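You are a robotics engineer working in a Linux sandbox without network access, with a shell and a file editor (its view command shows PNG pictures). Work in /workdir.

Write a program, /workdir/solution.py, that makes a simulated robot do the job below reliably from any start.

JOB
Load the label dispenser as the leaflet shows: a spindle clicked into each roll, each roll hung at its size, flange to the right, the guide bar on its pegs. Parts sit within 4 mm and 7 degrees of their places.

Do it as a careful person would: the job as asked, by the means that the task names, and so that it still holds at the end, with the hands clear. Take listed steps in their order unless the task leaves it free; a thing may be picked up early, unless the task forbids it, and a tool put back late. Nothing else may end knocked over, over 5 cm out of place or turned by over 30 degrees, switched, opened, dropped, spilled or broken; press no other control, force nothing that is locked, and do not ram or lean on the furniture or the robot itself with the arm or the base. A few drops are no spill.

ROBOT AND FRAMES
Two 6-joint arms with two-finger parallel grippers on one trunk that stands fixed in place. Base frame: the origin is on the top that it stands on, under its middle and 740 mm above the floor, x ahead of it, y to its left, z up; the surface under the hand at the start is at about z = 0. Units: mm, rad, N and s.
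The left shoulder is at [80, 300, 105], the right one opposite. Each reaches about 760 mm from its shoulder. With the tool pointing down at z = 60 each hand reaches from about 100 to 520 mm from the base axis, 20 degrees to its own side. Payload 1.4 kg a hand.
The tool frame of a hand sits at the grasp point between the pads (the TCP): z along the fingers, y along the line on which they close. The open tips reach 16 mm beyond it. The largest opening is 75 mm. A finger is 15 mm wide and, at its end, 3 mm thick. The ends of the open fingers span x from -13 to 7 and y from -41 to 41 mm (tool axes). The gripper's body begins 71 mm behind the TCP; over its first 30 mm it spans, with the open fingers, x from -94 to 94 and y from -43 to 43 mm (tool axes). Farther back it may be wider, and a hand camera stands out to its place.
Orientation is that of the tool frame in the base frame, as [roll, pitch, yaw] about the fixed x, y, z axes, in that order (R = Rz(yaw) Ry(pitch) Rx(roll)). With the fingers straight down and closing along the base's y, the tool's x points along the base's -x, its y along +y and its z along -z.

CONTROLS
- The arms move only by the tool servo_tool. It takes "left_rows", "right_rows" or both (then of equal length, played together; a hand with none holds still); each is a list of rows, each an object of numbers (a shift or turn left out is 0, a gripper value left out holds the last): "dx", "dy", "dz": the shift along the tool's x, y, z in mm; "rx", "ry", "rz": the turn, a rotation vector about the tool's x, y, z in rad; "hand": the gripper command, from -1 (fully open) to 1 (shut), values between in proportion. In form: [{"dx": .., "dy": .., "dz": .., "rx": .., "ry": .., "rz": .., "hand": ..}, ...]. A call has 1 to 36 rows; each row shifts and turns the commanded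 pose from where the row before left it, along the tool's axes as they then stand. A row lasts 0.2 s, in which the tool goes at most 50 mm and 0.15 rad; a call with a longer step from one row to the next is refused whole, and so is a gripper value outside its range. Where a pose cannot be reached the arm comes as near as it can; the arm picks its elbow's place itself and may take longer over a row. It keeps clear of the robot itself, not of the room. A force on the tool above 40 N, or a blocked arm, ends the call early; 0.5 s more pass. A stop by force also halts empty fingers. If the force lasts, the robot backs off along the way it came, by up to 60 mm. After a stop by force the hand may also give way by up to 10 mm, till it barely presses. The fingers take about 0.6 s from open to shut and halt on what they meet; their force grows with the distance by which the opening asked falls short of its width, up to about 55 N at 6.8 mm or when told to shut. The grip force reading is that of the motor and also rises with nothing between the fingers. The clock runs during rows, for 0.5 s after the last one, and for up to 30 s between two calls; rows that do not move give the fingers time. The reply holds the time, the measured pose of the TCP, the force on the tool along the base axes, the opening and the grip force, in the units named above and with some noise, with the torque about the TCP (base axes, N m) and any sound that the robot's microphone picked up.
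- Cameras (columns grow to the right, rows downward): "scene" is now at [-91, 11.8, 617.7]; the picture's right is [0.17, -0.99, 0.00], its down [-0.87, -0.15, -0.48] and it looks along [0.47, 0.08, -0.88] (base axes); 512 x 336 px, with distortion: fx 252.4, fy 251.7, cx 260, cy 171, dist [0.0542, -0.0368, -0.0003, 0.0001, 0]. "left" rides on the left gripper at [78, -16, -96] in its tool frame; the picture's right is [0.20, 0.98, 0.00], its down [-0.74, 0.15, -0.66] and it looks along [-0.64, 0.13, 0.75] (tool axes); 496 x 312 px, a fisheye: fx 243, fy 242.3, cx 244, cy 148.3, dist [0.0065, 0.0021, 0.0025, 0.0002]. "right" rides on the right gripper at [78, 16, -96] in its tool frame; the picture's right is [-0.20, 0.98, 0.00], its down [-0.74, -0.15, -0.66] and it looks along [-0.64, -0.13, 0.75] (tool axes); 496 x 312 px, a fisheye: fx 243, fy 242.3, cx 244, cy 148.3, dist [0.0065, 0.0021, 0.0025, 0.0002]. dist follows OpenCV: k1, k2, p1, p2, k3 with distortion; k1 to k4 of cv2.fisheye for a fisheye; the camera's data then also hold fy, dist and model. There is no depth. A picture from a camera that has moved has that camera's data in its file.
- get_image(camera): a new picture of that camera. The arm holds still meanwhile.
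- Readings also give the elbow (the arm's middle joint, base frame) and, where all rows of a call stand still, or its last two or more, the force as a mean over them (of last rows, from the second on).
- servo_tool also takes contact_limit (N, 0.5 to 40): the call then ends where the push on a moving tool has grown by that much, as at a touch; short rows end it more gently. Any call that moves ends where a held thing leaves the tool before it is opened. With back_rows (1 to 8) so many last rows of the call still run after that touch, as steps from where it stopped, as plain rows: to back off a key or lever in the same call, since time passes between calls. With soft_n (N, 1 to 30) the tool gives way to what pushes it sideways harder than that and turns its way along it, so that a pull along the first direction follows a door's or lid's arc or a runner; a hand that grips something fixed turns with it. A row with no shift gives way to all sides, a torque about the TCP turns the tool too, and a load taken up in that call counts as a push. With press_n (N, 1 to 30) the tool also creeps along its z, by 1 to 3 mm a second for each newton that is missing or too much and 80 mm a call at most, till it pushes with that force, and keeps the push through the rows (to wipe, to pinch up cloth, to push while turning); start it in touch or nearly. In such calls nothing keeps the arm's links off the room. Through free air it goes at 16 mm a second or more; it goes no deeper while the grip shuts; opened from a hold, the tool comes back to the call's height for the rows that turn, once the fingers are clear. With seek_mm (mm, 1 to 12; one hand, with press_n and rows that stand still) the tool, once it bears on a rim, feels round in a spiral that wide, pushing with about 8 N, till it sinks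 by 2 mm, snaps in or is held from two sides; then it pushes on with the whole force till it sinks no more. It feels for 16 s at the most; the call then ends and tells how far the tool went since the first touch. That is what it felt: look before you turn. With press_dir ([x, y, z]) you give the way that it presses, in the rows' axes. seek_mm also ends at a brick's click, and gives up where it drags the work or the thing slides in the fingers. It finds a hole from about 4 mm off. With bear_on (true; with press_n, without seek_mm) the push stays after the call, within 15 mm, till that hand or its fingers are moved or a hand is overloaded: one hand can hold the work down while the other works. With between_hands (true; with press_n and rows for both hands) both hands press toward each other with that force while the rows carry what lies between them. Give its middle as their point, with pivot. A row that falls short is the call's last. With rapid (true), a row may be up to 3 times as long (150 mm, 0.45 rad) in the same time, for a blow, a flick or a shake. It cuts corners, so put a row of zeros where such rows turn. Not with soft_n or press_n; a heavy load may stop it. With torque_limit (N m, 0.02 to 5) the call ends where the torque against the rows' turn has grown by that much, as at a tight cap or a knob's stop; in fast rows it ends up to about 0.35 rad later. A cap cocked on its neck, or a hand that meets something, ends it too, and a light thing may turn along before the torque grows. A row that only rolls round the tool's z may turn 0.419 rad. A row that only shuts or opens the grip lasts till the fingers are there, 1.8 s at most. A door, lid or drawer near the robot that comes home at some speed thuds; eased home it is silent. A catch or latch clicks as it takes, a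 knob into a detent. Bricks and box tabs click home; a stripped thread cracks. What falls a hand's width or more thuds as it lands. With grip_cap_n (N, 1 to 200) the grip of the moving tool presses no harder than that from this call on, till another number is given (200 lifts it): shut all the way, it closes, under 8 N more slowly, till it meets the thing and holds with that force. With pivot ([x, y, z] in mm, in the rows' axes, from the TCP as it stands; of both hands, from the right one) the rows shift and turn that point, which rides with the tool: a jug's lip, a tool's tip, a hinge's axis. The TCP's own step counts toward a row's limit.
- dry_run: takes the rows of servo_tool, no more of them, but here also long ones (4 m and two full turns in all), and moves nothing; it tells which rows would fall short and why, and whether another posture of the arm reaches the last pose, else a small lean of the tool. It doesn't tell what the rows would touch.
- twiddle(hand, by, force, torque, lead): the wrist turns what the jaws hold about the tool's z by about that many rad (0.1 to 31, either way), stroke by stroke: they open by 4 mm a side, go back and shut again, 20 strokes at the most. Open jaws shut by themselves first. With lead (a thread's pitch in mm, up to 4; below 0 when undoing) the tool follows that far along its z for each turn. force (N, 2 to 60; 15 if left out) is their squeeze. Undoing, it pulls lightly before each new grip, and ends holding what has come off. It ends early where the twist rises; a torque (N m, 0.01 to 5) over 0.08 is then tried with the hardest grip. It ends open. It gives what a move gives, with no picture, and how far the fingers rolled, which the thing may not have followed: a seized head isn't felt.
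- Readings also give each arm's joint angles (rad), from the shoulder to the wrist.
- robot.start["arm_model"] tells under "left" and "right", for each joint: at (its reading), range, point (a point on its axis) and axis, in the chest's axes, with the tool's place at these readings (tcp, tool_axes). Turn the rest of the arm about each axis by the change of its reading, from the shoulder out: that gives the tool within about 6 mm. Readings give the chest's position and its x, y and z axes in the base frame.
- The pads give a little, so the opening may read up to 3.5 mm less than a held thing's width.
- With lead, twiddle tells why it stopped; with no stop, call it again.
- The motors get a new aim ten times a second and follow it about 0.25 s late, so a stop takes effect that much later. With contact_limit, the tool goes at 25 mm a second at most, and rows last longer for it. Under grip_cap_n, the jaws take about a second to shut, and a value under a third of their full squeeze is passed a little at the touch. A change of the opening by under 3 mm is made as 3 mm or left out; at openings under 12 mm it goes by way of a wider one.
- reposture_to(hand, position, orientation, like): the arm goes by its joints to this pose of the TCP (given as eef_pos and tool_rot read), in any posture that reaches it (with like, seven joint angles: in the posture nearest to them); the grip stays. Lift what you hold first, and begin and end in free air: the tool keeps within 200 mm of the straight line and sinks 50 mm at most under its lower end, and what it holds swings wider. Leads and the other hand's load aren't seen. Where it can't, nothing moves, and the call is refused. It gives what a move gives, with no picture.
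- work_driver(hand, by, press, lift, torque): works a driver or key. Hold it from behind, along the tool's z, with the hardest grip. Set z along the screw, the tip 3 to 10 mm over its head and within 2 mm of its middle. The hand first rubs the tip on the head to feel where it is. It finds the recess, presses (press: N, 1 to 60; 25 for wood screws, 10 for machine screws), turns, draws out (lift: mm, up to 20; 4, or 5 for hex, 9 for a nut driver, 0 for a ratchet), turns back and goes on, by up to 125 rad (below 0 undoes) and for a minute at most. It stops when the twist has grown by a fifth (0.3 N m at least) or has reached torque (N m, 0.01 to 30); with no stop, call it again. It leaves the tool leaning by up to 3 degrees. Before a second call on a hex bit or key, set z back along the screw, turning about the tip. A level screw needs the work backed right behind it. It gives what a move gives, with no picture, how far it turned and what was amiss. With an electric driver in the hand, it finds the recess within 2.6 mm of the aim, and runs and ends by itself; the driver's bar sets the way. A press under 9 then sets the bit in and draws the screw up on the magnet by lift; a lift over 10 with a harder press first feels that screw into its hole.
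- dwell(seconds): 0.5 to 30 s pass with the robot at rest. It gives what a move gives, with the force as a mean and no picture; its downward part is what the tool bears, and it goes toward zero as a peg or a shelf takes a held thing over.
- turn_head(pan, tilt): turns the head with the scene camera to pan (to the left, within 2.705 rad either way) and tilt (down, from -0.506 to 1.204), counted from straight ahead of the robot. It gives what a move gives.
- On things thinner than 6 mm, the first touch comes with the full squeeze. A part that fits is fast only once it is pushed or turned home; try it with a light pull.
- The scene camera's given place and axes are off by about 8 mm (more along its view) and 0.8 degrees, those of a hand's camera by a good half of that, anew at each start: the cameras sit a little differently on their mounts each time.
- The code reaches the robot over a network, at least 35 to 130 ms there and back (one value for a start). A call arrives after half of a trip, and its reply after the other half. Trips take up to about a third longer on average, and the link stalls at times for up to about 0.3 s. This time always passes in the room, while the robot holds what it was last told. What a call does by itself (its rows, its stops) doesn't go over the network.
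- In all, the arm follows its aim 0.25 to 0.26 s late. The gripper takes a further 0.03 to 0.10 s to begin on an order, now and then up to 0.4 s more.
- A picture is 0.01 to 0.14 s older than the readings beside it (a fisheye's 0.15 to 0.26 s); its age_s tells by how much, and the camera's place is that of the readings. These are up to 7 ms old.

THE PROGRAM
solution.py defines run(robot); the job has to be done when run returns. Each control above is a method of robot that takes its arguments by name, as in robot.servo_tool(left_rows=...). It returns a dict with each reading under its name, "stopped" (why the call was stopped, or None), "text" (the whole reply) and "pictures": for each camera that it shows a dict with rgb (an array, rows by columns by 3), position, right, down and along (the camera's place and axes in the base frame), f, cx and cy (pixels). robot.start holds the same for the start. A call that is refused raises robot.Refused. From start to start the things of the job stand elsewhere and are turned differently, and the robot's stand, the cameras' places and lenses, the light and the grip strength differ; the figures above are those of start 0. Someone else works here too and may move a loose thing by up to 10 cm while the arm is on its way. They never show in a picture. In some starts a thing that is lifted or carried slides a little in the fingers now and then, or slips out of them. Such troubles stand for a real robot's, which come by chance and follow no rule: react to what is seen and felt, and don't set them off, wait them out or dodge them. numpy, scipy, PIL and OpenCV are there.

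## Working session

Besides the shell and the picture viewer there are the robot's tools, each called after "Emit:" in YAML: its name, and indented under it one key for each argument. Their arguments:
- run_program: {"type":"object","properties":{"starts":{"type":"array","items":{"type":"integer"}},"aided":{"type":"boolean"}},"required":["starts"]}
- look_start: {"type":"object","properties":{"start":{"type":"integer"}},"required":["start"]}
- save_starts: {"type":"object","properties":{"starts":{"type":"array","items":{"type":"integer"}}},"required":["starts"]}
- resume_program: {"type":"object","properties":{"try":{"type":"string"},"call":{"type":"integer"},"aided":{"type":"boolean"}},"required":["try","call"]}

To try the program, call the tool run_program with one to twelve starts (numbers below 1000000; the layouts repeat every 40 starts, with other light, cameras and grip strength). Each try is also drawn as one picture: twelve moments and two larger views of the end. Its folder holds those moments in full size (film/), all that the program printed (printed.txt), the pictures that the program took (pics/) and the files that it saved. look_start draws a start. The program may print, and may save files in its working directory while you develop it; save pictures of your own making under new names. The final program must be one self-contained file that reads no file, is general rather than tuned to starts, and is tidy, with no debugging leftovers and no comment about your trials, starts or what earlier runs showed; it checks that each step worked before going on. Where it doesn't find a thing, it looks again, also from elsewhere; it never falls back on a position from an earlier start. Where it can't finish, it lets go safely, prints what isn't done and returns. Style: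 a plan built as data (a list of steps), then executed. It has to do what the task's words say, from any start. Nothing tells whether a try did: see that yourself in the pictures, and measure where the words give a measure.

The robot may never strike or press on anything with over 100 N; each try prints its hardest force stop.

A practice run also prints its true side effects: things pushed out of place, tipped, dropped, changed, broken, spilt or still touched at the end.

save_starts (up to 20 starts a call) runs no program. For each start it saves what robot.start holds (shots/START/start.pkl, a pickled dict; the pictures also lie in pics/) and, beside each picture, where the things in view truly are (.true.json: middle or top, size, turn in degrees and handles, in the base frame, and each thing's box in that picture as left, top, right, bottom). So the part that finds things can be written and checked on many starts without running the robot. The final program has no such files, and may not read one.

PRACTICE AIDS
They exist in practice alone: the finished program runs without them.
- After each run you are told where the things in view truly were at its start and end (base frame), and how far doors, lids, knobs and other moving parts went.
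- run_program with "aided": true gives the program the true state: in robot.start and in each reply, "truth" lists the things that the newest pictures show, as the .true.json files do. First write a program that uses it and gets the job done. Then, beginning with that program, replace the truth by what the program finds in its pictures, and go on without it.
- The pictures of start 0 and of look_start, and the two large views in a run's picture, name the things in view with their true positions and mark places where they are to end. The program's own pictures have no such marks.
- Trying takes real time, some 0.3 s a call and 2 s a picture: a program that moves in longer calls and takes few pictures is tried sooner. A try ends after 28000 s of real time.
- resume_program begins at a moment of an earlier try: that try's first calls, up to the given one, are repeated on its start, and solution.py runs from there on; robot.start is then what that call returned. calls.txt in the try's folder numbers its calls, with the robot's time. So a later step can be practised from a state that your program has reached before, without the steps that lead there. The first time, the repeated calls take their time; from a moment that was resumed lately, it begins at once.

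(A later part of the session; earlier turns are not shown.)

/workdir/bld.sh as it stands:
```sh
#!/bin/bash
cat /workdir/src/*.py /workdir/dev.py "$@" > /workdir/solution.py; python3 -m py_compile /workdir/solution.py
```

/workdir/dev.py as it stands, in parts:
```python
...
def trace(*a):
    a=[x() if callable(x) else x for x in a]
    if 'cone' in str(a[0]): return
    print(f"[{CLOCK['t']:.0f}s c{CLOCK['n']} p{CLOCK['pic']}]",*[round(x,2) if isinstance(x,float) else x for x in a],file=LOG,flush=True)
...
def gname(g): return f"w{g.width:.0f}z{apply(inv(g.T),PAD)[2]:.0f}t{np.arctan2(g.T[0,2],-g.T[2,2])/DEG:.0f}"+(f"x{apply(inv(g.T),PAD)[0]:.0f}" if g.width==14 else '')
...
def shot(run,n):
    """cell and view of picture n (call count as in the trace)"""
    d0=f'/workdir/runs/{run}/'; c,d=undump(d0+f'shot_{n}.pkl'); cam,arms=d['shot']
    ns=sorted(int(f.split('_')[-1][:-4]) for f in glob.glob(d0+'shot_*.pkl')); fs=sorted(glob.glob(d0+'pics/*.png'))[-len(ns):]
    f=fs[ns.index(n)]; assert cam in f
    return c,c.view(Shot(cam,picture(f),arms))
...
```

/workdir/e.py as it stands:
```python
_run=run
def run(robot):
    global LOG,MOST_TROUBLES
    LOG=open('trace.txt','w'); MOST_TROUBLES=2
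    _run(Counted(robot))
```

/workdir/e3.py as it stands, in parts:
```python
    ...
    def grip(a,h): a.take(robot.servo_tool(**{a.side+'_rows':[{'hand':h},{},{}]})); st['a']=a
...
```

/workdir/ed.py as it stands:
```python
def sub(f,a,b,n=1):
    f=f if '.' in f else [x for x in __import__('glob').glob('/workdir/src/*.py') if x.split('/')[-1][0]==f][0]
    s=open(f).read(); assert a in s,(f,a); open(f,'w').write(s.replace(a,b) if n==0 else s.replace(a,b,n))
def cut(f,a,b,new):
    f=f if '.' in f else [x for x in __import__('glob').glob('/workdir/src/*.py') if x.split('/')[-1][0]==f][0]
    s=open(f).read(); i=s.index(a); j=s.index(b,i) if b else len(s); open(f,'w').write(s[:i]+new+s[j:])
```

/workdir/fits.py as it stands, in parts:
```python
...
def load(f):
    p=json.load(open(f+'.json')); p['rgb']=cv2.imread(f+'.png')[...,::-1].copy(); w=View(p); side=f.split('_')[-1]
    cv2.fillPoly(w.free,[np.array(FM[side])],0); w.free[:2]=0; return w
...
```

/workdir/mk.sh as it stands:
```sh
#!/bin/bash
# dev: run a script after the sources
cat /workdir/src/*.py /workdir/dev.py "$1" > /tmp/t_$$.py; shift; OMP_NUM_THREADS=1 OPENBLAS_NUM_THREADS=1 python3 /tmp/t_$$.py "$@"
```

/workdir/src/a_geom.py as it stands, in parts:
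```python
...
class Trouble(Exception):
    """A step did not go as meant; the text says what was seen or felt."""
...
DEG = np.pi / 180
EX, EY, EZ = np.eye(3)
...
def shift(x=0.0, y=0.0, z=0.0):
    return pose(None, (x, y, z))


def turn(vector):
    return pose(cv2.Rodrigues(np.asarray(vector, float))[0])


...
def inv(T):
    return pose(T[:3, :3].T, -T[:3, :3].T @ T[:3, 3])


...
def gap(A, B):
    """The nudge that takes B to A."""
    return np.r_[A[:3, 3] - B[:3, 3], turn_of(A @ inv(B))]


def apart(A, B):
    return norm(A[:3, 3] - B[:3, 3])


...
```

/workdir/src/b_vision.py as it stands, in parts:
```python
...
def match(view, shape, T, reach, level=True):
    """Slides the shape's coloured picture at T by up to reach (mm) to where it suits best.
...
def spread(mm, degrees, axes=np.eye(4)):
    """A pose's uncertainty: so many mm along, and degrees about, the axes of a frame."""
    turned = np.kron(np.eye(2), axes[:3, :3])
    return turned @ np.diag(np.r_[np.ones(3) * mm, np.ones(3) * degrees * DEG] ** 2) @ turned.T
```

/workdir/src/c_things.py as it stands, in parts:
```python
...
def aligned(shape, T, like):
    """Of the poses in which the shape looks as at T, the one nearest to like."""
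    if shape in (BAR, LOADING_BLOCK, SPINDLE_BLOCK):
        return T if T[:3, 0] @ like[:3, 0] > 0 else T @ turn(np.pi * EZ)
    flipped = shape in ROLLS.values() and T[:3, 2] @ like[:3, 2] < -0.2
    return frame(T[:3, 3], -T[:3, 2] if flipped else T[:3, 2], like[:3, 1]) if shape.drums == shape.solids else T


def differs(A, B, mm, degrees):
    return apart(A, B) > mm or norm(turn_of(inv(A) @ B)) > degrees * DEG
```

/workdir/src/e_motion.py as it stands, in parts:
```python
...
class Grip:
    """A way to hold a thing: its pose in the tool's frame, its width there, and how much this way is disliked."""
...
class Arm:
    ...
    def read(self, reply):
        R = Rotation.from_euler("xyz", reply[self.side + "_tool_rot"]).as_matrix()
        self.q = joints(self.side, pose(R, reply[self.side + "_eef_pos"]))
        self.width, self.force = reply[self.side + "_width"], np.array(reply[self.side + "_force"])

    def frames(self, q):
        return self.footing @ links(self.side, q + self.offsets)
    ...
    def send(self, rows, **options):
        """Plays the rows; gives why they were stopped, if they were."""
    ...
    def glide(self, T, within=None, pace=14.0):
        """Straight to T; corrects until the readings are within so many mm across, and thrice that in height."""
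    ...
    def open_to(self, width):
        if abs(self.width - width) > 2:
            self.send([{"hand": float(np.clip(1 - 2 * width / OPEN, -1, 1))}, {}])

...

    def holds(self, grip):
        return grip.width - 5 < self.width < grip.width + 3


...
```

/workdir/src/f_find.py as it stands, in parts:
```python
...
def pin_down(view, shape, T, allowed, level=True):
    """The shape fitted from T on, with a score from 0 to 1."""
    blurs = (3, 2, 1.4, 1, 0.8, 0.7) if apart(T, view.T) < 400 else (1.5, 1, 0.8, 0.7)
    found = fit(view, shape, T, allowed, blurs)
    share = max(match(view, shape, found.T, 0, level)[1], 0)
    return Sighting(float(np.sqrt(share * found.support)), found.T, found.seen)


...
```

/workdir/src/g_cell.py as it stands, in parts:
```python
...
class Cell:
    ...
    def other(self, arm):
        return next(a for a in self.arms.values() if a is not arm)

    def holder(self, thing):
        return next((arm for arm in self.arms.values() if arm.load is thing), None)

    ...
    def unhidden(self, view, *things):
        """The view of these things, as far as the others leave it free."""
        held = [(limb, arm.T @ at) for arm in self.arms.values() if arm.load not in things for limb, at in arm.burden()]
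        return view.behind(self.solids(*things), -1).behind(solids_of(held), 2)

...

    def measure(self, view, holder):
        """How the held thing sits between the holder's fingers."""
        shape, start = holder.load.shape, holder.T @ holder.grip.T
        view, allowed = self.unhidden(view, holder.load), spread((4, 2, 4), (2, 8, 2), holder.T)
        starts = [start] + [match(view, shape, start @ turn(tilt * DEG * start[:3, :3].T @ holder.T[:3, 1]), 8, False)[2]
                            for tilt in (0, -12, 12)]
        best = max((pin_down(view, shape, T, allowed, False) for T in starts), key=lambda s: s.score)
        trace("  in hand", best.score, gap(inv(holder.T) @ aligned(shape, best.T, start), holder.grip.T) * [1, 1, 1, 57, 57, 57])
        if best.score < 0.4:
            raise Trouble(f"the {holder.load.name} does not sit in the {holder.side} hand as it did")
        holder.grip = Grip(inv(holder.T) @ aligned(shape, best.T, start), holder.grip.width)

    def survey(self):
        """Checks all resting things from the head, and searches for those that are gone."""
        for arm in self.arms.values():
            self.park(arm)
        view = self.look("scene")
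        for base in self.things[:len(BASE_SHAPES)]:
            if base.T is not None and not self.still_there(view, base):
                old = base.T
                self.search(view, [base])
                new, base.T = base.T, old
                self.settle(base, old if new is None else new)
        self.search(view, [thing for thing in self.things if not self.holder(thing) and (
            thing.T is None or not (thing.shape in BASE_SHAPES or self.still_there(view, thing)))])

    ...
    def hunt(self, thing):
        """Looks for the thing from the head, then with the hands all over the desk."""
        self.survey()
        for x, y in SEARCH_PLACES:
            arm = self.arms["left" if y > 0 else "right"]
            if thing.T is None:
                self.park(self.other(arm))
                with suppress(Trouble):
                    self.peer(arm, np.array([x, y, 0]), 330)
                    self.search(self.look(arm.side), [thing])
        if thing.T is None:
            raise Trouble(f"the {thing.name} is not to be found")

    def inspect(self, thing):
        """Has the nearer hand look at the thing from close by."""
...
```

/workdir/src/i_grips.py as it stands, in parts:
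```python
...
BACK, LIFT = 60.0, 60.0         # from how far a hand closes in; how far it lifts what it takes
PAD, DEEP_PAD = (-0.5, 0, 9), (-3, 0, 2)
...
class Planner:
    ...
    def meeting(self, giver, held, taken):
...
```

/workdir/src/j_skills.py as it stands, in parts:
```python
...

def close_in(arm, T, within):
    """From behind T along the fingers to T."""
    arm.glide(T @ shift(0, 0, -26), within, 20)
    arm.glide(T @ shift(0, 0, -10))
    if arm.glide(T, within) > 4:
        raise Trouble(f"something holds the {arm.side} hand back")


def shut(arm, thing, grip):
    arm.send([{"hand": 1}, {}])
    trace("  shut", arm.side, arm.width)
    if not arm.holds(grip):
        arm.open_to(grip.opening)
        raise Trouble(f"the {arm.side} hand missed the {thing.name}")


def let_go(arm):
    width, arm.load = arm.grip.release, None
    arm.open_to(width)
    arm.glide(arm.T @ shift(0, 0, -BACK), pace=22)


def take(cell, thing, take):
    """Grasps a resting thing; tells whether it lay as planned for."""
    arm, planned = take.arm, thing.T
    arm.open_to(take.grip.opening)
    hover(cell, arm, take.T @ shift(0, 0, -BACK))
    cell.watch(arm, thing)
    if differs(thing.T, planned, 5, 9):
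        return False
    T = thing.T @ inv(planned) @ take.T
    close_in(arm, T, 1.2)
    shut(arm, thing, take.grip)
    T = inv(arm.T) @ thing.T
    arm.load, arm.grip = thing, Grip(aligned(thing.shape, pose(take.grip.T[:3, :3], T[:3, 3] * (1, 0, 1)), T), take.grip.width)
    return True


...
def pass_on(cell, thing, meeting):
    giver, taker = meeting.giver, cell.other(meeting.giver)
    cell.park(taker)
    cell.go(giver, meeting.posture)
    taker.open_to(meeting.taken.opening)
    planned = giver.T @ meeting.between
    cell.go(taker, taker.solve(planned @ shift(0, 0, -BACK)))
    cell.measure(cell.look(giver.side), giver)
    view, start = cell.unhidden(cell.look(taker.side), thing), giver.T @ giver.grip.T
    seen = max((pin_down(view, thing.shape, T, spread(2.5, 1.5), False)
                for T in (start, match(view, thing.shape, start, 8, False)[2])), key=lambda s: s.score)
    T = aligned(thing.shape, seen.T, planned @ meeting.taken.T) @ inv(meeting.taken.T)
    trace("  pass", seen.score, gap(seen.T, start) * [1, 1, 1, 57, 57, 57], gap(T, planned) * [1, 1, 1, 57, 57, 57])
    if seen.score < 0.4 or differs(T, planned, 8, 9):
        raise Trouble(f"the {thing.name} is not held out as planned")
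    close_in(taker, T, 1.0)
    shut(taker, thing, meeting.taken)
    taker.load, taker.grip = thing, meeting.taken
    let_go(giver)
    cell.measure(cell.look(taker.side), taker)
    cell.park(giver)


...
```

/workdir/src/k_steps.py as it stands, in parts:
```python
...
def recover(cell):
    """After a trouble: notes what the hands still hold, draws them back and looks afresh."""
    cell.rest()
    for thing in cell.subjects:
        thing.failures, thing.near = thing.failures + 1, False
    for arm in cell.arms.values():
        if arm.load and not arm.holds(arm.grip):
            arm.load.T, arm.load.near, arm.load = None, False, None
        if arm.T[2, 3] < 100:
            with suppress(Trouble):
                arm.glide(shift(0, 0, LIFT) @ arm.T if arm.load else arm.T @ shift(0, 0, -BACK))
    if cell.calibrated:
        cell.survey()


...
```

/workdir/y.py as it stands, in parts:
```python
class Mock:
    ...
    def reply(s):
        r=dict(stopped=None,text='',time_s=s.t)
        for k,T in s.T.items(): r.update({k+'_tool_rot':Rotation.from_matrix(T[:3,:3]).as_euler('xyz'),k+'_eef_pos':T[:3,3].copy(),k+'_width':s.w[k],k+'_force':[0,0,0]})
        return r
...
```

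View /workdir/v/a.png

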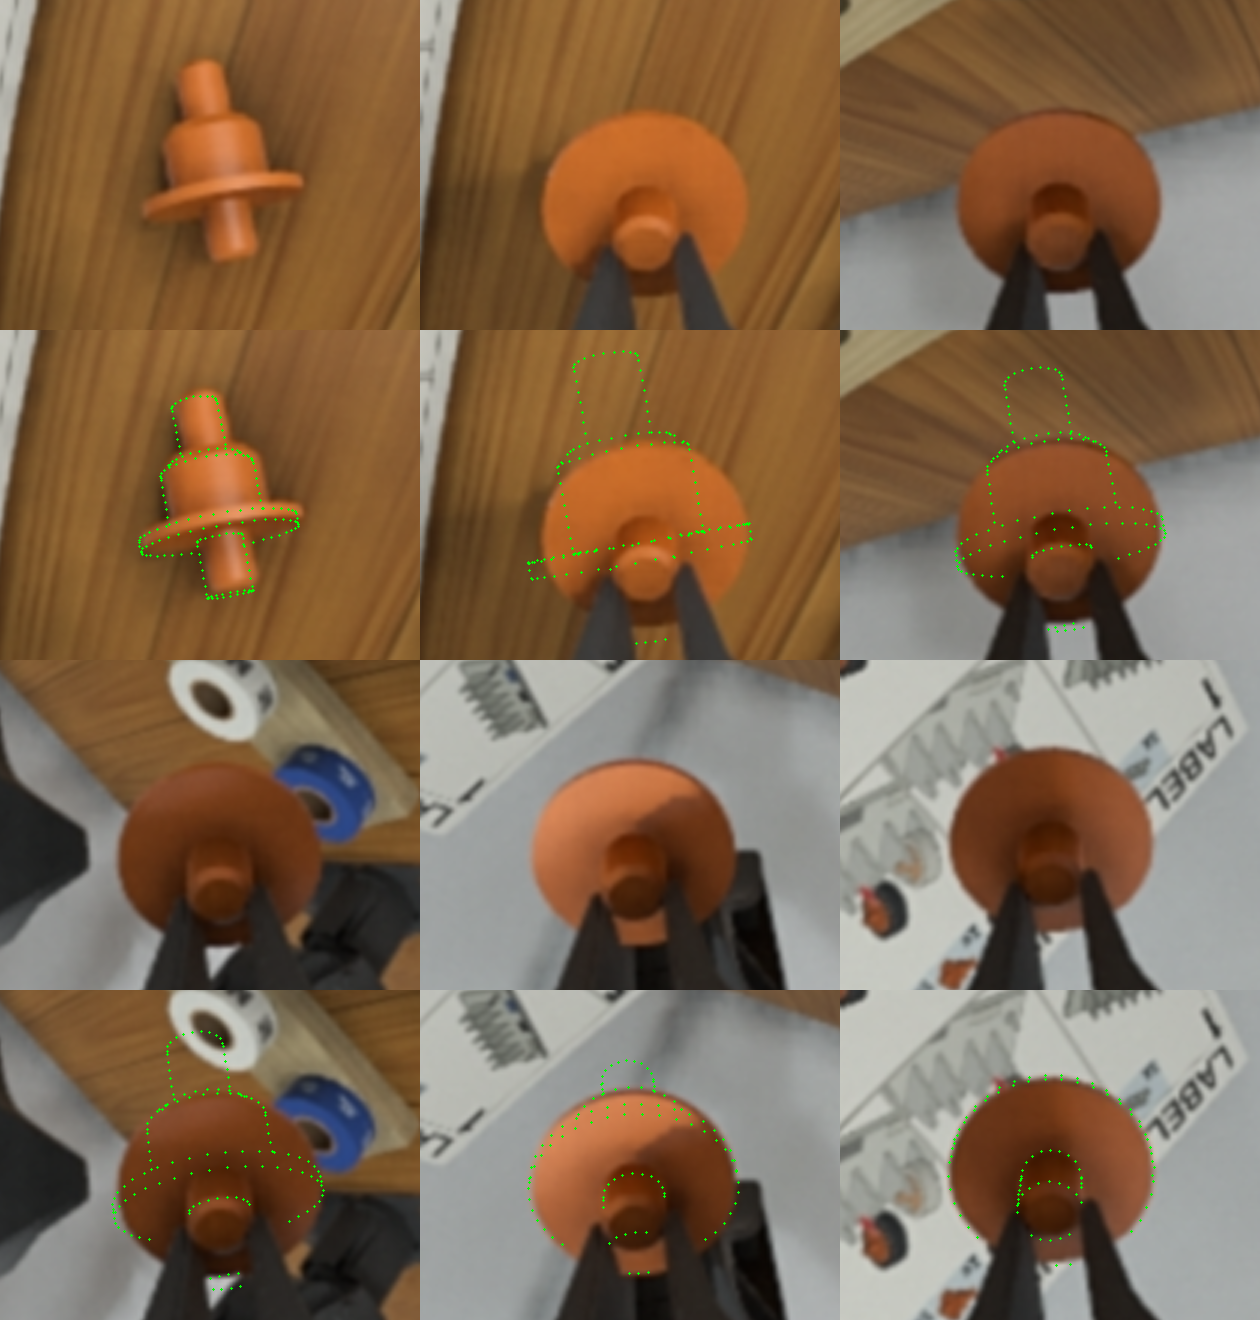

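```bash
cd /workdir && grep -h -A7 "spindle take" runs/01[0-4]_*/trace.txt | grep -v sight | grep -v == | cut -c1-120
```

```text
[149s c46 p46] spindle take L w12z21t45 tilt22 c1.1
[159s c50 p50] spindle take R w12z23t-60 tilt4 c0.9
[169s c54 p54] spindle take L w12z21t45 tilt24 c1.2
[179s c57 p57] spindle take L w12z21t30 tilt35 c1.7
[192s c68 p59]   shut left 10.4
[195s c71 p71]   in hand 0.62 [-4.76  0.11 -0.25  0.13 -4.49  0.18]
[195s c71 p71] spindle put L w12z24t35 tilt35 c1.2
[199s c73 p73]   in hand 0.69 [-0.57  0.24  0.22 -0.51 -2.09 -0.34]
--
[188s c68 p68] spindle take L w12z23t-30 tilt30 c1.3
[198s c72 p72] spindle take R w12z23t-30 tilt30 c1.1
[216s c82 p76]   shut right 10.6
[220s c85 p85]   in hand 0.79 [-0.86 -0.42 -1.21  0.49 -1.51 -0.27]
[220s c85 p85] spindle put R w12z20t-28 tilt28 c1.2
[224s c87 p87]   in hand 0.76 [ 1.44  0.15 -1.61 -0.03  2.28  0.05]
--
[183s c67 p67] spindle take R w12z23t-60 tilt8 c1.3
[201s c76 p71]   shut right 10.4
[206s c80 p80]   in hand 0.61 [ 1.07  0.27  1.07 -0.17  0.63  0.3 ]
[206s c80 p80] spindle put R w12z24t-61 tilt61 c2.1
[212s c83 p83]   in hand 0.73 [ 0.15 -0.27 -0.26  0.1  -0.21 -0.18]
--
[302s c141 p141] spindle take R w12z23t-60 tilt7 c0.8
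[315s c150 p145]   shut right 10.4
[320s c154 p154]   in hand 0.81 [-0.18 -0.13  1.35  0.06  0.34 -0.1 ]
[320s c154 p154] spindle put R w12z23t-60 tilt60 c2.1
[327s c157 p157]   in hand 0.73 [-0.27  0.01  0.23 -0.04 -0.38  0.07]
--
[278s c114 p114] spindle take L w12z23t-30 tilt30 c1.3
[290s c119 p119] spindle take R w12z23t-30 tilt30 c1.1
[310s c131 p124]   shut right 10.6
[315s c135 p135]   in hand 0.76 [-1.05  0.39  0.26 -0.21 -1.57  0.12]
[315s c135 p135] spindle put R w12z23t-28 tilt28 c1.0
[321s c138 p138]   in hand 0.78 [ 0.7  -0.02 -0.88  0.51  0.94 -0.29]
```

```bash
cd /workdir && cat ed.py && python3 - <<'E'
from ed import *
sub('e','''        self.width, self.force = reply[self.side + "_width"], np.array(reply[self.side + "_force"])
''','''        self.width, self.force = reply[self.side + "_width"], np.array(reply[self.side + "_force"])
        self.readings = [list(reply[f"{self.side}_{name}"]) for name in ("eef_pos", "tool_rot", "joint angles")]
''')
sub('e','''    def holds(self, grip):''','''    def reset_aim(self):
        """After a press or a stop the motors' aim is not known: in free air, sets it to where the arm stands."""
        aim, (position, orientation, like) = self.q, self.readings
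        self.read(self.robot.reposture_to(hand=self.side, position=position, orientation=orientation, like=like))
        self.aim = aim

    def holds(self, grip):''')
cut('g','''    def measure(self, view, holder):''','''    def survey(self):''','''    def measure(self, view, holder):
        """How the held thing sits between the holder's fingers; it may have slid, or swung about their pads."""
        shape, start = holder.load.shape, holder.T @ holder.grip.T
        view, allowed = self.unhidden(view, holder.load), spread((4, 2, 4), (2, 8, 2), holder.T)
        pad = holder.T @ shift(*PAD)
        swung = sorted((match(view, shape, pad @ turn(a * DEG * EY) @ inv(pad) @ start, 10, False)
                        for a in range(-96, 97, 12)), key=lambda guess: -guess[0])
        best = pin_down(view, shape, start, allowed, False)
        for _, _, T in swung[:4]:
            rival = pin_down(view, shape, T, allowed, False)
            best = rival if rival.score > best.score + 0.05 * differs(aligned(shape, rival.T, start), start, 6, 10) else best
        T = inv(holder.T) @ aligned(shape, best.T, start)
        trace("  in hand", best.score, gap(T, holder.grip.T) * [1, 1, 1, 57, 57, 57])
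        if best.score < 0.45:
            raise Trouble(f"the {holder.load.name} is not made out in the {holder.side} hand")
        holder.grip = Grip(T, holder.grip.width)

''')
cut('j','''def close_in(''','''def take(''','''def back_off(arm):
    arm.glide(arm.T @ shift(0, 0, -BACK), pace=22)


def grasp(arm, thing, grip, T):
    """From behind T along the fingers to T; shuts them there."""
    arm.glide(T @ shift(0, 0, -26), 1.5, 20)
    arm.glide(T @ shift(0, 0, -10))
    arrived = arm.glide(T, 1.1) < 4
    if arrived:
        arm.send([{"hand": 1}, {}])
    trace("  shut", arm.side, arm.width)
    if not (arrived and arm.holds(grip)):
        arm.open_to(grip.opening)
        back_off(arm)
        raise Trouble(f"the {arm.side} hand " + (f"missed the {thing.name}" if arrived else "is held back"))
    arm.load = thing


def let_go(arm):
    width, arm.load = arm.grip.release, None
    arm.open_to(width)
    back_off(arm)


''')
sub('j','''    close_in(arm, T, 1.2)
    shut(arm, thing, take.grip)
''','''    grasp(arm, thing, take.grip, T)
''')
sub('j','arm.load, arm.grip = thing, Grip(aligned','arm.grip = Grip(aligned')
sub('j','''    close_in(taker, T, 1.0)
    shut(taker, thing, meeting.taken)
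    taker.load, taker.grip = thing, meeting.taken
''','''    grasp(taker, thing, meeting.taken, T)
    taker.grip = meeting.taken
''')
sub('k','''    let_go(arm)
    if not heard''','''    let_go(arm)
    arm.reset_aim()
    if not heard''')
sub('k','''        if arm.T[2, 3] < 100:
            with suppress(Trouble):
                arm.glide(shift(0, 0, LIFT) @ arm.T if arm.load else arm.T @ shift(0, 0, -BACK))
''','''        with suppress(Trouble):
            if arm.load and arm.T[2, 3] < 100:
                arm.glide(shift(0, 0, LIFT) @ arm.T)
            elif not arm.load and (arm.T[2, 3] < 100 or apart(arm.T, cell.other(arm).T) < 70):
                back_off(arm)
        arm.reset_aim()
''')
E
cat > t.py <<'E'
for run,ns in (('015_start0',(80,83,88,103,118,129,135,147,151)),('015_start3',(77,80,114,117,170,176))):
  for n in ns:
    c,v=shot(run,n); t=time.time()
    for a in c.arms.values():
        if a.load: c.measure(v,a); print(n,gname(a.grip),time.time()-t)
E
./mk.sh t.py
```

```text
def sub(f,a,b,n=1):
    f=f if '.' in f else [x for x in __import__('glob').glob('/workdir/src/*.py') if x.split('/')[-1][0]==f][0]
    s=open(f).read(); assert a in s,(f,a); open(f,'w').write(s.replace(a,b) if n==0 else s.replace(a,b,n))
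def cut(f,a,b,new):
    f=f if '.' in f else [x for x in __import__('glob').glob('/workdir/src/*.py') if x.split('/')[-1][0]==f][0]
    s=open(f).read(); i=s.index(a); j=s.index(b,i) if b else len(s); open(f,'w').write(s[:i]+new+s[j:])
[0s c0 p0]   in hand 0.87 [-14.74  -0.53  17.16   9.99 -66.8   15.28]
80 w12z27t7 0.16693472862243652
[0s c0 p0]   in hand 0.85 [ -8.82  -0.67   8.43   4.23 -52.26   9.  ]
83 w12z28t5 0.16021251678466797
[0s c0 p0]   in hand 0.82 [ -7.9    0.09   7.95   2.19 -45.09   6.82]
88 w12z28t6 0.16141057014465332
[0s c0 p0]   in hand 0.71 [ -5.73  -0.52   5.06   0.73 -21.52   1.63]
103 w12z28t8 0.1565685272216797
[0s c0 p0]   in hand 0.76 [-1.93 -0.42  3.14  0.11 -1.19 -0.  ]
118 w12z29t8 0.15267300605773926
[0s c0 p0]   in hand 0.77 [-0.51 -0.32 -1.58  0.   -0.2  -0.52]
129 w12z-19t90 0.18312311172485352
[0s c0 p0]   in hand 0.75 [ 0.11  0.16 -0.08  0.    0.23  0.05]
135 w12z-19t90 0.1779346466064453
[0s c0 p0]   in hand 0.61 [-0.76  0.09  1.28 -0.42 -1.25  0.41]
147 w12z23t-44 0.16431546211242676
[0s c0 p0]   in hand 0.64 [ 0.01  0.18  0.11  0.09  0.46 -0.1 ]
151 w12z23t-44 0.16339325904846191
[0s c0 p0]   in hand 0.82 [ 0.72 -0.08  0.   -0.46 -0.93 -0.  ]
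77 w56z2t1 0.180891752243042
[0s c0 p0]   in hand 0.79 [-0.16  0.06  0.19 -0.05  0.12 -0.  ]
80 w56z2t1 0.17984390258789062
[0s c0 p0]   in hand 0.8 [-1.48 -0.35  3.25 -0.04 -1.89  0.03]
114 w12z22t-28 0.15681195259094238
[0s c0 p0]   in hand 0.79 [ 0.1  -0.22  0.13  0.41  0.15 -0.22]
117 w12z22t-28 0.15539026260375977
[0s c0 p0]   in hand 0.75 [ 0.17 -0.19 -2.09 -0.18 -0.05  0.1 ]
170 w12z23t-30 0.21309757232666016
[0s c0 p0]   in hand 0.69 [ 0.11  0.01 -0.24  0.24 -0.25 -0.14]
176 w12z23t-30 0.21656179428100586
```

```bash
cd /workdir && sed -i 's/MOST_TROUBLES=2/MOST_TROUBLES=3/' e.py && ./bld.sh e.py && cat > tr.sh <<'E'
#!/bin/bash
# dev: condensed trace
grep -v -e "sight" -e "^\[.*\] \(left\|right\|scene\) " -e " glide " /workdir/runs/$1*_start$2/trace.txt | awk '{k=$0; sub(/^\[[^]]*\] /,"",k); if (k!=p || k !~ /^==/) print; if (k ~ /^==/) p=k}' | cut -c1-150
E
chmod +x tr.sh
```

```text
(no output)
```

Emit:
run_program:
  starts: [0,3]

```text
start 0: the program ran to its end; ended at 1037 s after 631 calls; force stops 0; side effects: none; picture: runs/017_start0/film.png
truly, at the start (base frame, mm): dispenser base middle [290.0, 24.0, 32.0], turned -86.0 degrees; label roll middle [257.0, 266.0, 28.0], turned -78.0 degrees; label roll middle [432.0, 170.0, 10.0], turned 10.0 degrees; label roll middle [179.0, 250.0, 28.0], turned 22.0 degrees; guide bar middle [156.0, 67.0, 6.0], turned 112.0 degrees; roll spindle middle [299.0, -214.0, 15.0], turned 105.0 degrees; roll spindle middle [429.0, -271.0, 15.0], turned -68.0 degrees; roll spindle middle [427.0, -34.0, 15.0], turned -33.0 degrees; cone holder middle [400.0, -322.0, 21.0], turned -90.0 degrees; cone holder middle [315.0, -322.0, 21.0], turned -90.0 degrees; cone dish middle [399.0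, -405.0, 6.0], turned -90.0 degrees; loading block middle [257.0, 266.0, 9.0], turned -78.0 degrees; cone dish middle [307.0, -405.0, 6.0], turned -90.0 degrees; cone holder middle [230.0, -322.0, 21.0], turned -90.0 degrees; spindle block middle [310.0, -150.0, 9.0], turned -90.0 degrees; cone dish middle [215.0, -405.0, 6.0], turned -90.0 degrees
truly, at the end (base frame, mm): dispenser base middle [290.0, 24.0, 32.0], turned -86.0 degrees; label roll middle [297.0, 98.0, 52.0], turned -176.0 degrees; label roll middle [303.0, 26.0, 52.0], turned 4.0 degrees; label roll middle [308.0, -45.0, 52.0], turned -176.0 degrees; guide bar middle [266.0, 19.0, 39.0], turned 97.0 degrees; roll spindle middle [303.0, 24.0, 52.0], turned -176.0 degrees; roll spindle middle [308.0, -46.0, 52.0], turned 4.0 degrees; roll spindle middle [297.0, 96.0, 52.0], turned -176.0 degrees
stand a spindle in roll M: the spindle stops 11 mm above its place
stand a spindle in roll XL: the spindle stops 13 mm above its place
put the guide bar on its pegs: no grip serves to move the guide bar
put the guide bar on its pegs: no grip serves to move the guide bar
Not done: hang roll L at its size; put the guide bar on its pegs; check the work, with the hands clear

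start 3: the program ran to its end; ended at 994 s after 605 calls; force stops 0; side effects: none; picture: runs/017_start3/film.png
truly, at the start (base frame, mm): dispenser base middle [332.0, -29.0, 32.0], turned -94.0 degrees; label roll middle [204.0, 304.0, 10.0], turned 104.0 degrees; label roll middle [286.0, 243.0, 25.0], turned 80.0 degrees; label roll middle [128.0, 196.0, 28.0], turned -114.0 degrees; guide bar middle [172.0, -63.0, 6.0], turned 106.0 degrees; roll spindle middle [183.0, -247.0, 28.0], turned 90.0 degrees; roll spindle middle [263.0, -247.0, 28.0], turned 90.0 degrees; roll spindle middle [343.0, -247.0, 28.0], turned 90.0 degrees; cone holder middle [350.0, -372.0, 21.0], turned -90.0 degrees; spindle block middle [263.0, -247.0, 9.0], turned -90.0 degrees; cone holder middle [265.0, -372.0, 21.0], turned -90.0 degrees; cone dish middle [349.0, -455.0, 6.0], turned -90.0 degrees; loading block middle [235.0, 199.0, 9.0], turned -85.0 degrees; cone dish middle [257.0, -455.0, 6.0], turned -90.0 degrees; cone holder middle [180.0, -372.0, 21.0], turned -90.0 degrees; thread stand leaflet middle [534.0, -550.0, 133.0], turned -90.0 degrees
truly, at the end (base frame, mm): dispenser base middle [331.0, -29.0, 32.0], turned -94.0 degrees; label roll middle [350.0, 43.0, 52.0], turned -4.0 degrees; label roll middle [344.0, -27.0, 52.0], turned 176.0 degrees; label roll middle [339.0, -100.0, 52.0], turned -4.0 degrees; guide bar middle [311.0, -35.0, 35.0], turned 86.0 degrees; roll spindle middle [344.0, -29.0, 52.0], turned -4.0 degrees; roll spindle middle [350.0, 41.0, 52.0], turned 176.0 degrees; roll spindle middle [339.0, -102.0, 52.0], turned -4.0 degrees
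put the guide bar on its pegs: no grip serves to move the guide bar
put the guide bar on its pegs: no grip serves to move the guide bar
hang roll L at its size: the black roll is not where it was
put the guide bar on its pegs: no grip serves to move the guide bar
Not done: hang roll L at its size; put the guide bar on its pegs; check the work, with the hands clear
```

View /workdir/runs/017_start0/film.png

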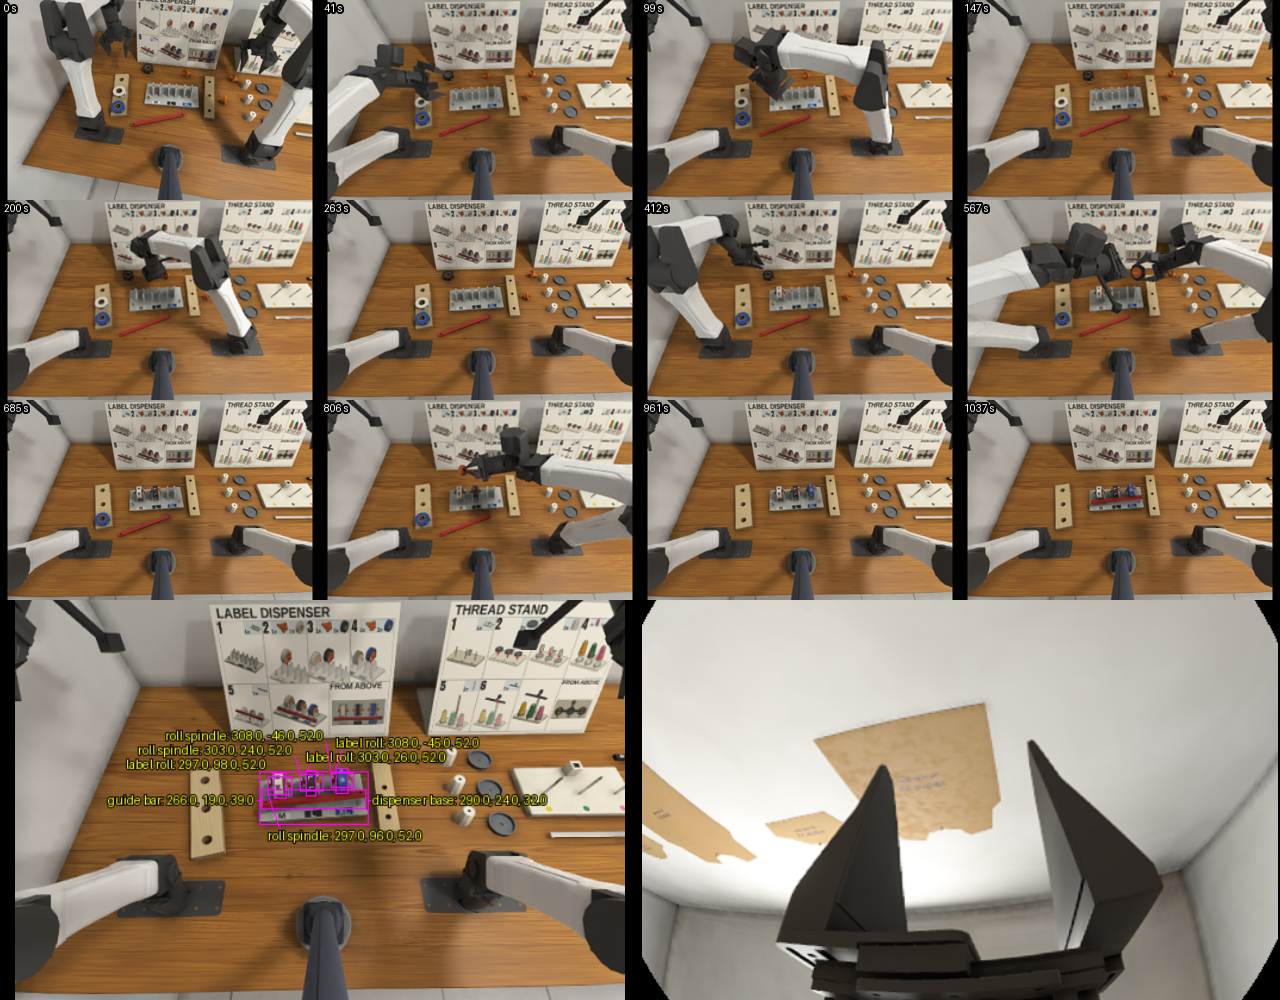

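```bash
cd /workdir && ./tr.sh 017 0 | tail -n +4 | grep -v "in hand" | awk '!/lower/ || 1' | cut -c1-110
```

```text
[147s c58 p58] [1.07 3.08 1.73 3.82 2.26 3.49 2.08 3.4  1.12 5.71 2.02 4.12 2.38 1.47 2.52 3.   0.93]
[155s c60 p60] == lay roll M on the loading block
[169s c63 p63] == stand a spindle in roll M
[180s c67 p67] spindle take R w12z23t-60 tilt8 c1.3
[200s c78 p71]   shut right 10.4
[205s c82 p82] spindle put R w12z25t-61 tilt61 c2.1
[216s c90 p88]    lower [ 1.18 -1.35 26.76] [-0.2 -0.7  1.5]
[218s c91 p88]    lower [-0.99 -1.39 17.46] [0.  0.3 1.4]
[219s c92 p88]    lower [ 1.84  1.09 12.39] [-0.1 -0.5  2.2]
[220s c93 p88]    lower [ 0.19  2.65 11.07] [ 0.7 -0.5  3.5]
[221s c94 p88]    lower [ 0.5   2.54 10.39] [-1.2 -4.7  3.3]
[228s c99 p88]    lower [ 0.21  2.72 13.69] [1.4 1.4 3. ]
[229s c100 p88]    lower [ 2.3   1.73 13.02] [-0.9 -1.6  3.1]
[234s c104 p88]    lower [ 0.52  1.45 11.83] [0.1 1.1 3.2]
[235s c105 p88]    lower [-0.65  2.56 11.29] [-0.1 -1.9  4. ]
[236s c106 p88]    lower [ 0.83  2.37 10.6 ] [-1.5 -1.7  4.6]
[242s c110 p88]    lower [-0.05  2.21 14.98] [-0.2 -1.1  3.2]
[244s c111 p88]    lower [ 1.74  2.36 14.47] [-0.3 -1.7  3.3]
[249s c115 p88]    lower [-1.71 -0.25 12.11] [-1.2 -3.   1.1]
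[250s c116 p88]    lower [ 1.48  1.87 11.16] [-0.6 -0.3  2.3]
[251s c117 p88]    lower [-0.5   2.75 10.52] [-1.6 -1.2  3.9]
[254s c118 p88] TROUBLE the spindle stops 11 mm above its place
[263s c124 p124] == lay roll M on the loading block
[270s c127 p127] == stand a spindle in roll M
[270s c127 p127] spindle put R w12z25t-59 tilt59 c2.0
[293s c141 p134]    lower [-0.61  0.21 29.63] [1.  1.1 1.6]
[294s c142 p134]    lower [ 0.67 -1.63 20.21] [-0.4  0.   1.4]
[295s c143 p134]    lower [ 0.28 -0.61 11.71] [-0.3 -1.8  2.4]
[296s c144 p134]    lower [ 0.08 -0.74  1.45] [-0.1  0.8  1.9]
[298s c145 p134]    lower [-0.19 -0.64 -0.58] [-0.1  1.   1.9]
[302s c149 p149] == click the spindle into roll M
[320s c159 p154]   shut left 10.4
[323s c160 p154]     TEXT None ['heard: snap']
[323s c160 p154]   press 18 [-0.54  0.19 26.97] [ 0.5 -1.3 19.3]
[327s c163 p154] == hang roll M at its size
[327s c163 p154] white roll take L w12z22t0 tilt0 c0.7
[338s c171 p167]   shut left 10.4
[342s c175 p175] white roll pass>R w56z1t75 c3.3
[356s c182 p182]   pass 0.76 [-0.63  2.12 -0.33  0.1   0.84 -0.72] [-1.23  1.99 -1.3  -0.21  0.64 -1.07]
[362s c186 p182]   shut right 54.4
[371s c191 p190] white roll put R w56z1t74 tilt15 c0.9
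[392s c207 p197]    lower [-0.93 -0.76 32.76] [2.8 5.3 0.5]
[393s c208 p197]    lower [ 0.24 -0.04 23.61] [3.  5.2 1.2]
[395s c209 p197]    lower [-0.06 -0.16 15.24] [4.  6.4 1.2]
[396s c210 p197]    lower [ 0.2  -0.02  8.13] [1.4 1.5 1.4]
[398s c211 p197]    lower [0.18 0.19 0.45] [0.8 0.5 1.2]
[402s c215 p215] == lay roll L on the loading block
[412s c219 p219] black roll take L w56z3t0 tilt0 c1.7
[431s c228 p224]   shut left 54.4
[435s c232 p232] black roll put L w56z0t1 tilt1 c1.4
[446s c237 p235]    lower [-0.03 -0.25  0.33] [ 0.1 -0.9  1.9]
[451s c241 p241] == stand a spindle in roll L
[460s c245 p245] spindle take R w12z23t-60 tilt8 c0.9
[474s c256 p249]   shut right 10.4
[478s c260 p260] spindle put R w12z23t-61 tilt61 c2.1
[496s c272 p266]    lower [ 0.55 -1.57 27.98] [-0.3  0.5  1.6]
[497s c273 p266]    lower [-0.03 -1.37 18.49] [0.5 1.5 1.5]
[498s c274 p266]    lower [-0.87  0.97 11.75] [0.3 0.7 3. ]
[500s c275 p266]    lower [ 1.44 -0.03  0.62] [0.5 1.8 2. ]
[504s c279 p279] == click the spindle into roll L
[521s c288 p284]   shut left 10.4
[524s c289 p284]     TEXT None ['heard: snap']
[524s c289 p284]   press 18 [-1.65 -1.24 28.66] [ 3.6 -1.1 19. ]
[528s c292 p284] == hang roll L at its size
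[528s c292 p284] black roll take L w12z22t0 tilt0 c0.7
[538s c300 p296]   shut left 10.4
[543s c304 p304] black roll pass>R w56z3t90 c2.8
[556s c311 p311]   pass 0.71 [-1.4   2.24 -0.54 -0.62  1.06 -1.88] [-0.99  2.93 -1.42  0.28  0.68 -0.4 ]
[563s c316 p311]   shut right 54.0
[571s c321 p320] black roll put R w56z2t90 tilt15 c1.6
[591s c337 p327]    lower [-0.89 -0.54 32.1 ] [0.9 0.8 1. ]
[593s c338 p327]    lower [-0.28 -1.24 21.91] [0.6 0.6 0.7]
[594s c339 p327]    lower [-0.7  -0.55 13.5 ] [0.1 0.8 0.4]
[596s c340 p327]    lower [ 0.59 -0.72  4.65] [0.3 0.  1.1]
[597s c341 p327]    lower [-0.63  0.6  -0.75] [1.1 0.7 4.1]
[601s c345 p345] == stand a spindle in roll XL
[606s c348 p348] spindle take R w12z23t-60 tilt8 c0.8
[616s c356 p352]   shut right 10.4
[621s c360 p360] spindle put R w12z22t-60 tilt60 c2.1
[641s c376 p366]    lower [ 0.4  -0.44 28.78] [-0.6 -0.1  2.2]
[642s c377 p366]    lower [-0.32 -0.82 18.79] [0.2 0.6 1.4]
[644s c378 p366]    lower [-1.42  1.46 12.9 ] [0.4 0.6 1.9]
[645s c379 p366]    lower [ 1.11  2.2  10.89] [ 0.2 -0.9  4.3]
[646s c380 p366]    lower [-0.68  3.08 10.98] [-0.9 -4.9  2. ]
[648s c381 p366]    lower [ 0.51  2.88 10.21] [-1.  -3.7  3.8]
[652s c384 p366]    lower [ 0.63  2.71 14.62] [0.  0.  2.3]
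[654s c385 p366]    lower [ 0.93  2.5  14.14] [-0.5 -3.7  3.5]
[659s c389 p366]    lower [ 0.7   2.01 14.8 ] [0.7 0.9 3.6]
[660s c390 p366]    lower [ 0.7   1.92 14.31] [-0.6 -1.2  3.7]
[661s c391 p366]    lower [-0.87  2.62 13.85] [-1.6 -5.   3.9]
[666s c394 p366]    lower [ 0.68  0.13 12.68] [0.5 0.8 2.6]
[667s c395 p366]    lower [-0.17  2.67 11.17] [ 1.3 -1.4  2.4]
[668s c396 p366]    lower [ 0.73  2.58 10.58] [-0.4 -1.2  3.9]
[672s c399 p366]    lower [ 0.07  1.87 13.65] [-1.1  0.   2.7]
[673s c400 p366]    lower [-0.03  1.97 12.57] [-3.  -4.   2.5]
[676s c401 p366] TROUBLE the spindle stops 13 mm above its place
[685s c407 p407] == hang roll L at its size
[693s c410 p407]    lower [-0.5  -0.39 19.16] [-0.1 -0.2  1. ]
[694s c411 p407]    lower [-0.21  0.32 10.89] [ 0.1 -0.6  1.7]
[696s c412 p407]    lower [-0.6   0.31  0.91] [-0.2 -0.8 -0.6]
[713s c421 p421] == lay roll XL on the loading block
[720s c424 p424] == stand a spindle in roll XL
[731s c428 p428] spindle take R w12z23t-60 tilt8 c1.0
[741s c436 p432]   shut right 10.4
[746s c440 p440] spindle put R w12z22t-61 tilt61 c2.1
[753s c443 p443] spindle pass>L w12z-19t90 c2.9
[766s c450 p450]   pass 0.71 [-5.64 -2.8  -1.73 -1.38  1.97  0.26] [-4.97 -3.   -2.98 -1.29  1.89  0.25]
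[773s c455 p450]   shut left 10.6
[781s c460 p459] spindle pass>R w12z23t-45 c2.9
[790s c467 p467]   pass 0.71 [-2.16  0.25 -0.46  0.41 -0.68 -0.23] [-1.9   0.19 -0.41  0.33 -0.66 -0.28]
[796s c471 p467]   shut right 10.4
[806s c476 p475] spindle put R w12z23t-44 tilt44 c1.4
[821s c488 p482]    lower [ 0.18 -0.28 28.28] [-0.4  1.8  1.4]
[822s c489 p482]    lower [-1.1  -1.32 20.14] [-0.6 -3.1  0.4]
[824s c490 p482]    lower [ 0.45 -0.04 13.2 ] [ 0.  -0.7  0.9]
[825s c491 p482]    lower [1.01 1.67 7.77] [0.1 0.  1.7]
[826s c492 p482]    lower [-0.48  0.78 -1.9 ] [0.2 2.  2.7]
[831s c496 p496] == click the spindle into roll XL
[848s c505 p501]   shut left 10.4
[850s c506 p501]     TEXT None ['heard: snap']
[850s c506 p501]   press 18 [-2.71 -0.69 29.1 ] [ 0.3  1.2 20.7]
[854s c509 p501] == hang roll XL at its size
[854s c509 p501] blue roll take L w12z22t0 tilt0 c1.2
[865s c517 p513]   shut left 10.4
[870s c521 p521] blue roll pass>R w56z3t90 c2.8
[883s c528 p528]   pass 0.73 [-0.92  2.75 -1.01  0.08  0.38 -0.6 ] [-0.52  2.16 -1.45  0.46  1.43 -1.84]
[889s c532 p528]   shut right 54.0
[897s c537 p536] blue roll put R w56z3t90 tilt0 c0.9
[910s c545 p543]    lower [ 0.26  0.49 32.86] [-1.9 -1.4  1.1]
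[911s c546 p543]    lower [ 0.06  0.09 24.38] [-0.5  0.9  0.5]
[912s c547 p543]    lower [-0.26  0.2  15.18] [0.9 1.8 1.4]
[914s c548 p543]    lower [-0.07  0.2   7.56] [-0.1 -0.1  2.3]
[915s c549 p543]    lower [ 0.2   0.62 -0.45] [0.8 1.6 1.5]
[919s c553 p553] == put the guide bar on its pegs
[930s c557 p557] guide bar take L w14z5t-8x-44 tilt8 c1.1
[937s c561 p561] guide bar take L w14z5t-8x-44 tilt8 c1.0
[945s c568 p563]   shut left 12.8
[950s c572 p572] TROUBLE no grip serves to move the guide bar
[961s c579 p579] == hang roll L at its size
[969s c582 p579]    lower [-0.93  0.11 15.89] [2.6 0.1 2.2]
[970s c583 p579]    lower [-0.49 -0.12  5.71] [0.3 1.2 1.2]
[972s c584 p579]    lower [-0.1  -0.1   1.53] [1.7 0.8 1.8]
[973s c585 p579]    lower [-0.11 -0.2   1.33] [0.  0.8 3.3]
[974s c586 p579]    lower [-0.01 -0.39  1.23] [3.5 0.7 5.5]
[981s c591 p591] == put the guide bar on its pegs
[986s c594 p594] guide bar take L w14z5t-8x-44 tilt9 c0.9
[997s c602 p598]   shut left 13.0
[1002s c606 p606] guide bar put L w14z7t-6x43 tilt7 c1.4
[1020s c618 p609]    lower [ 1.5  -2.71  2.45] [ 1.9 -2.9  3.8]
[1022s c619 p609]    lower [ 1.57 -2.72  1.58] [-1.3  1.5  3.1]
[1023s c620 p609]    lower [ 0.8  -3.19  1.4 ] [0.4 0.3 5.6]
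[1024s c621 p609]    lower [ 0.7  -2.79  1.31] [0.1 0.5 5.3]
[1028s c625 p625] TROUBLE no grip serves to move the guide bar
```

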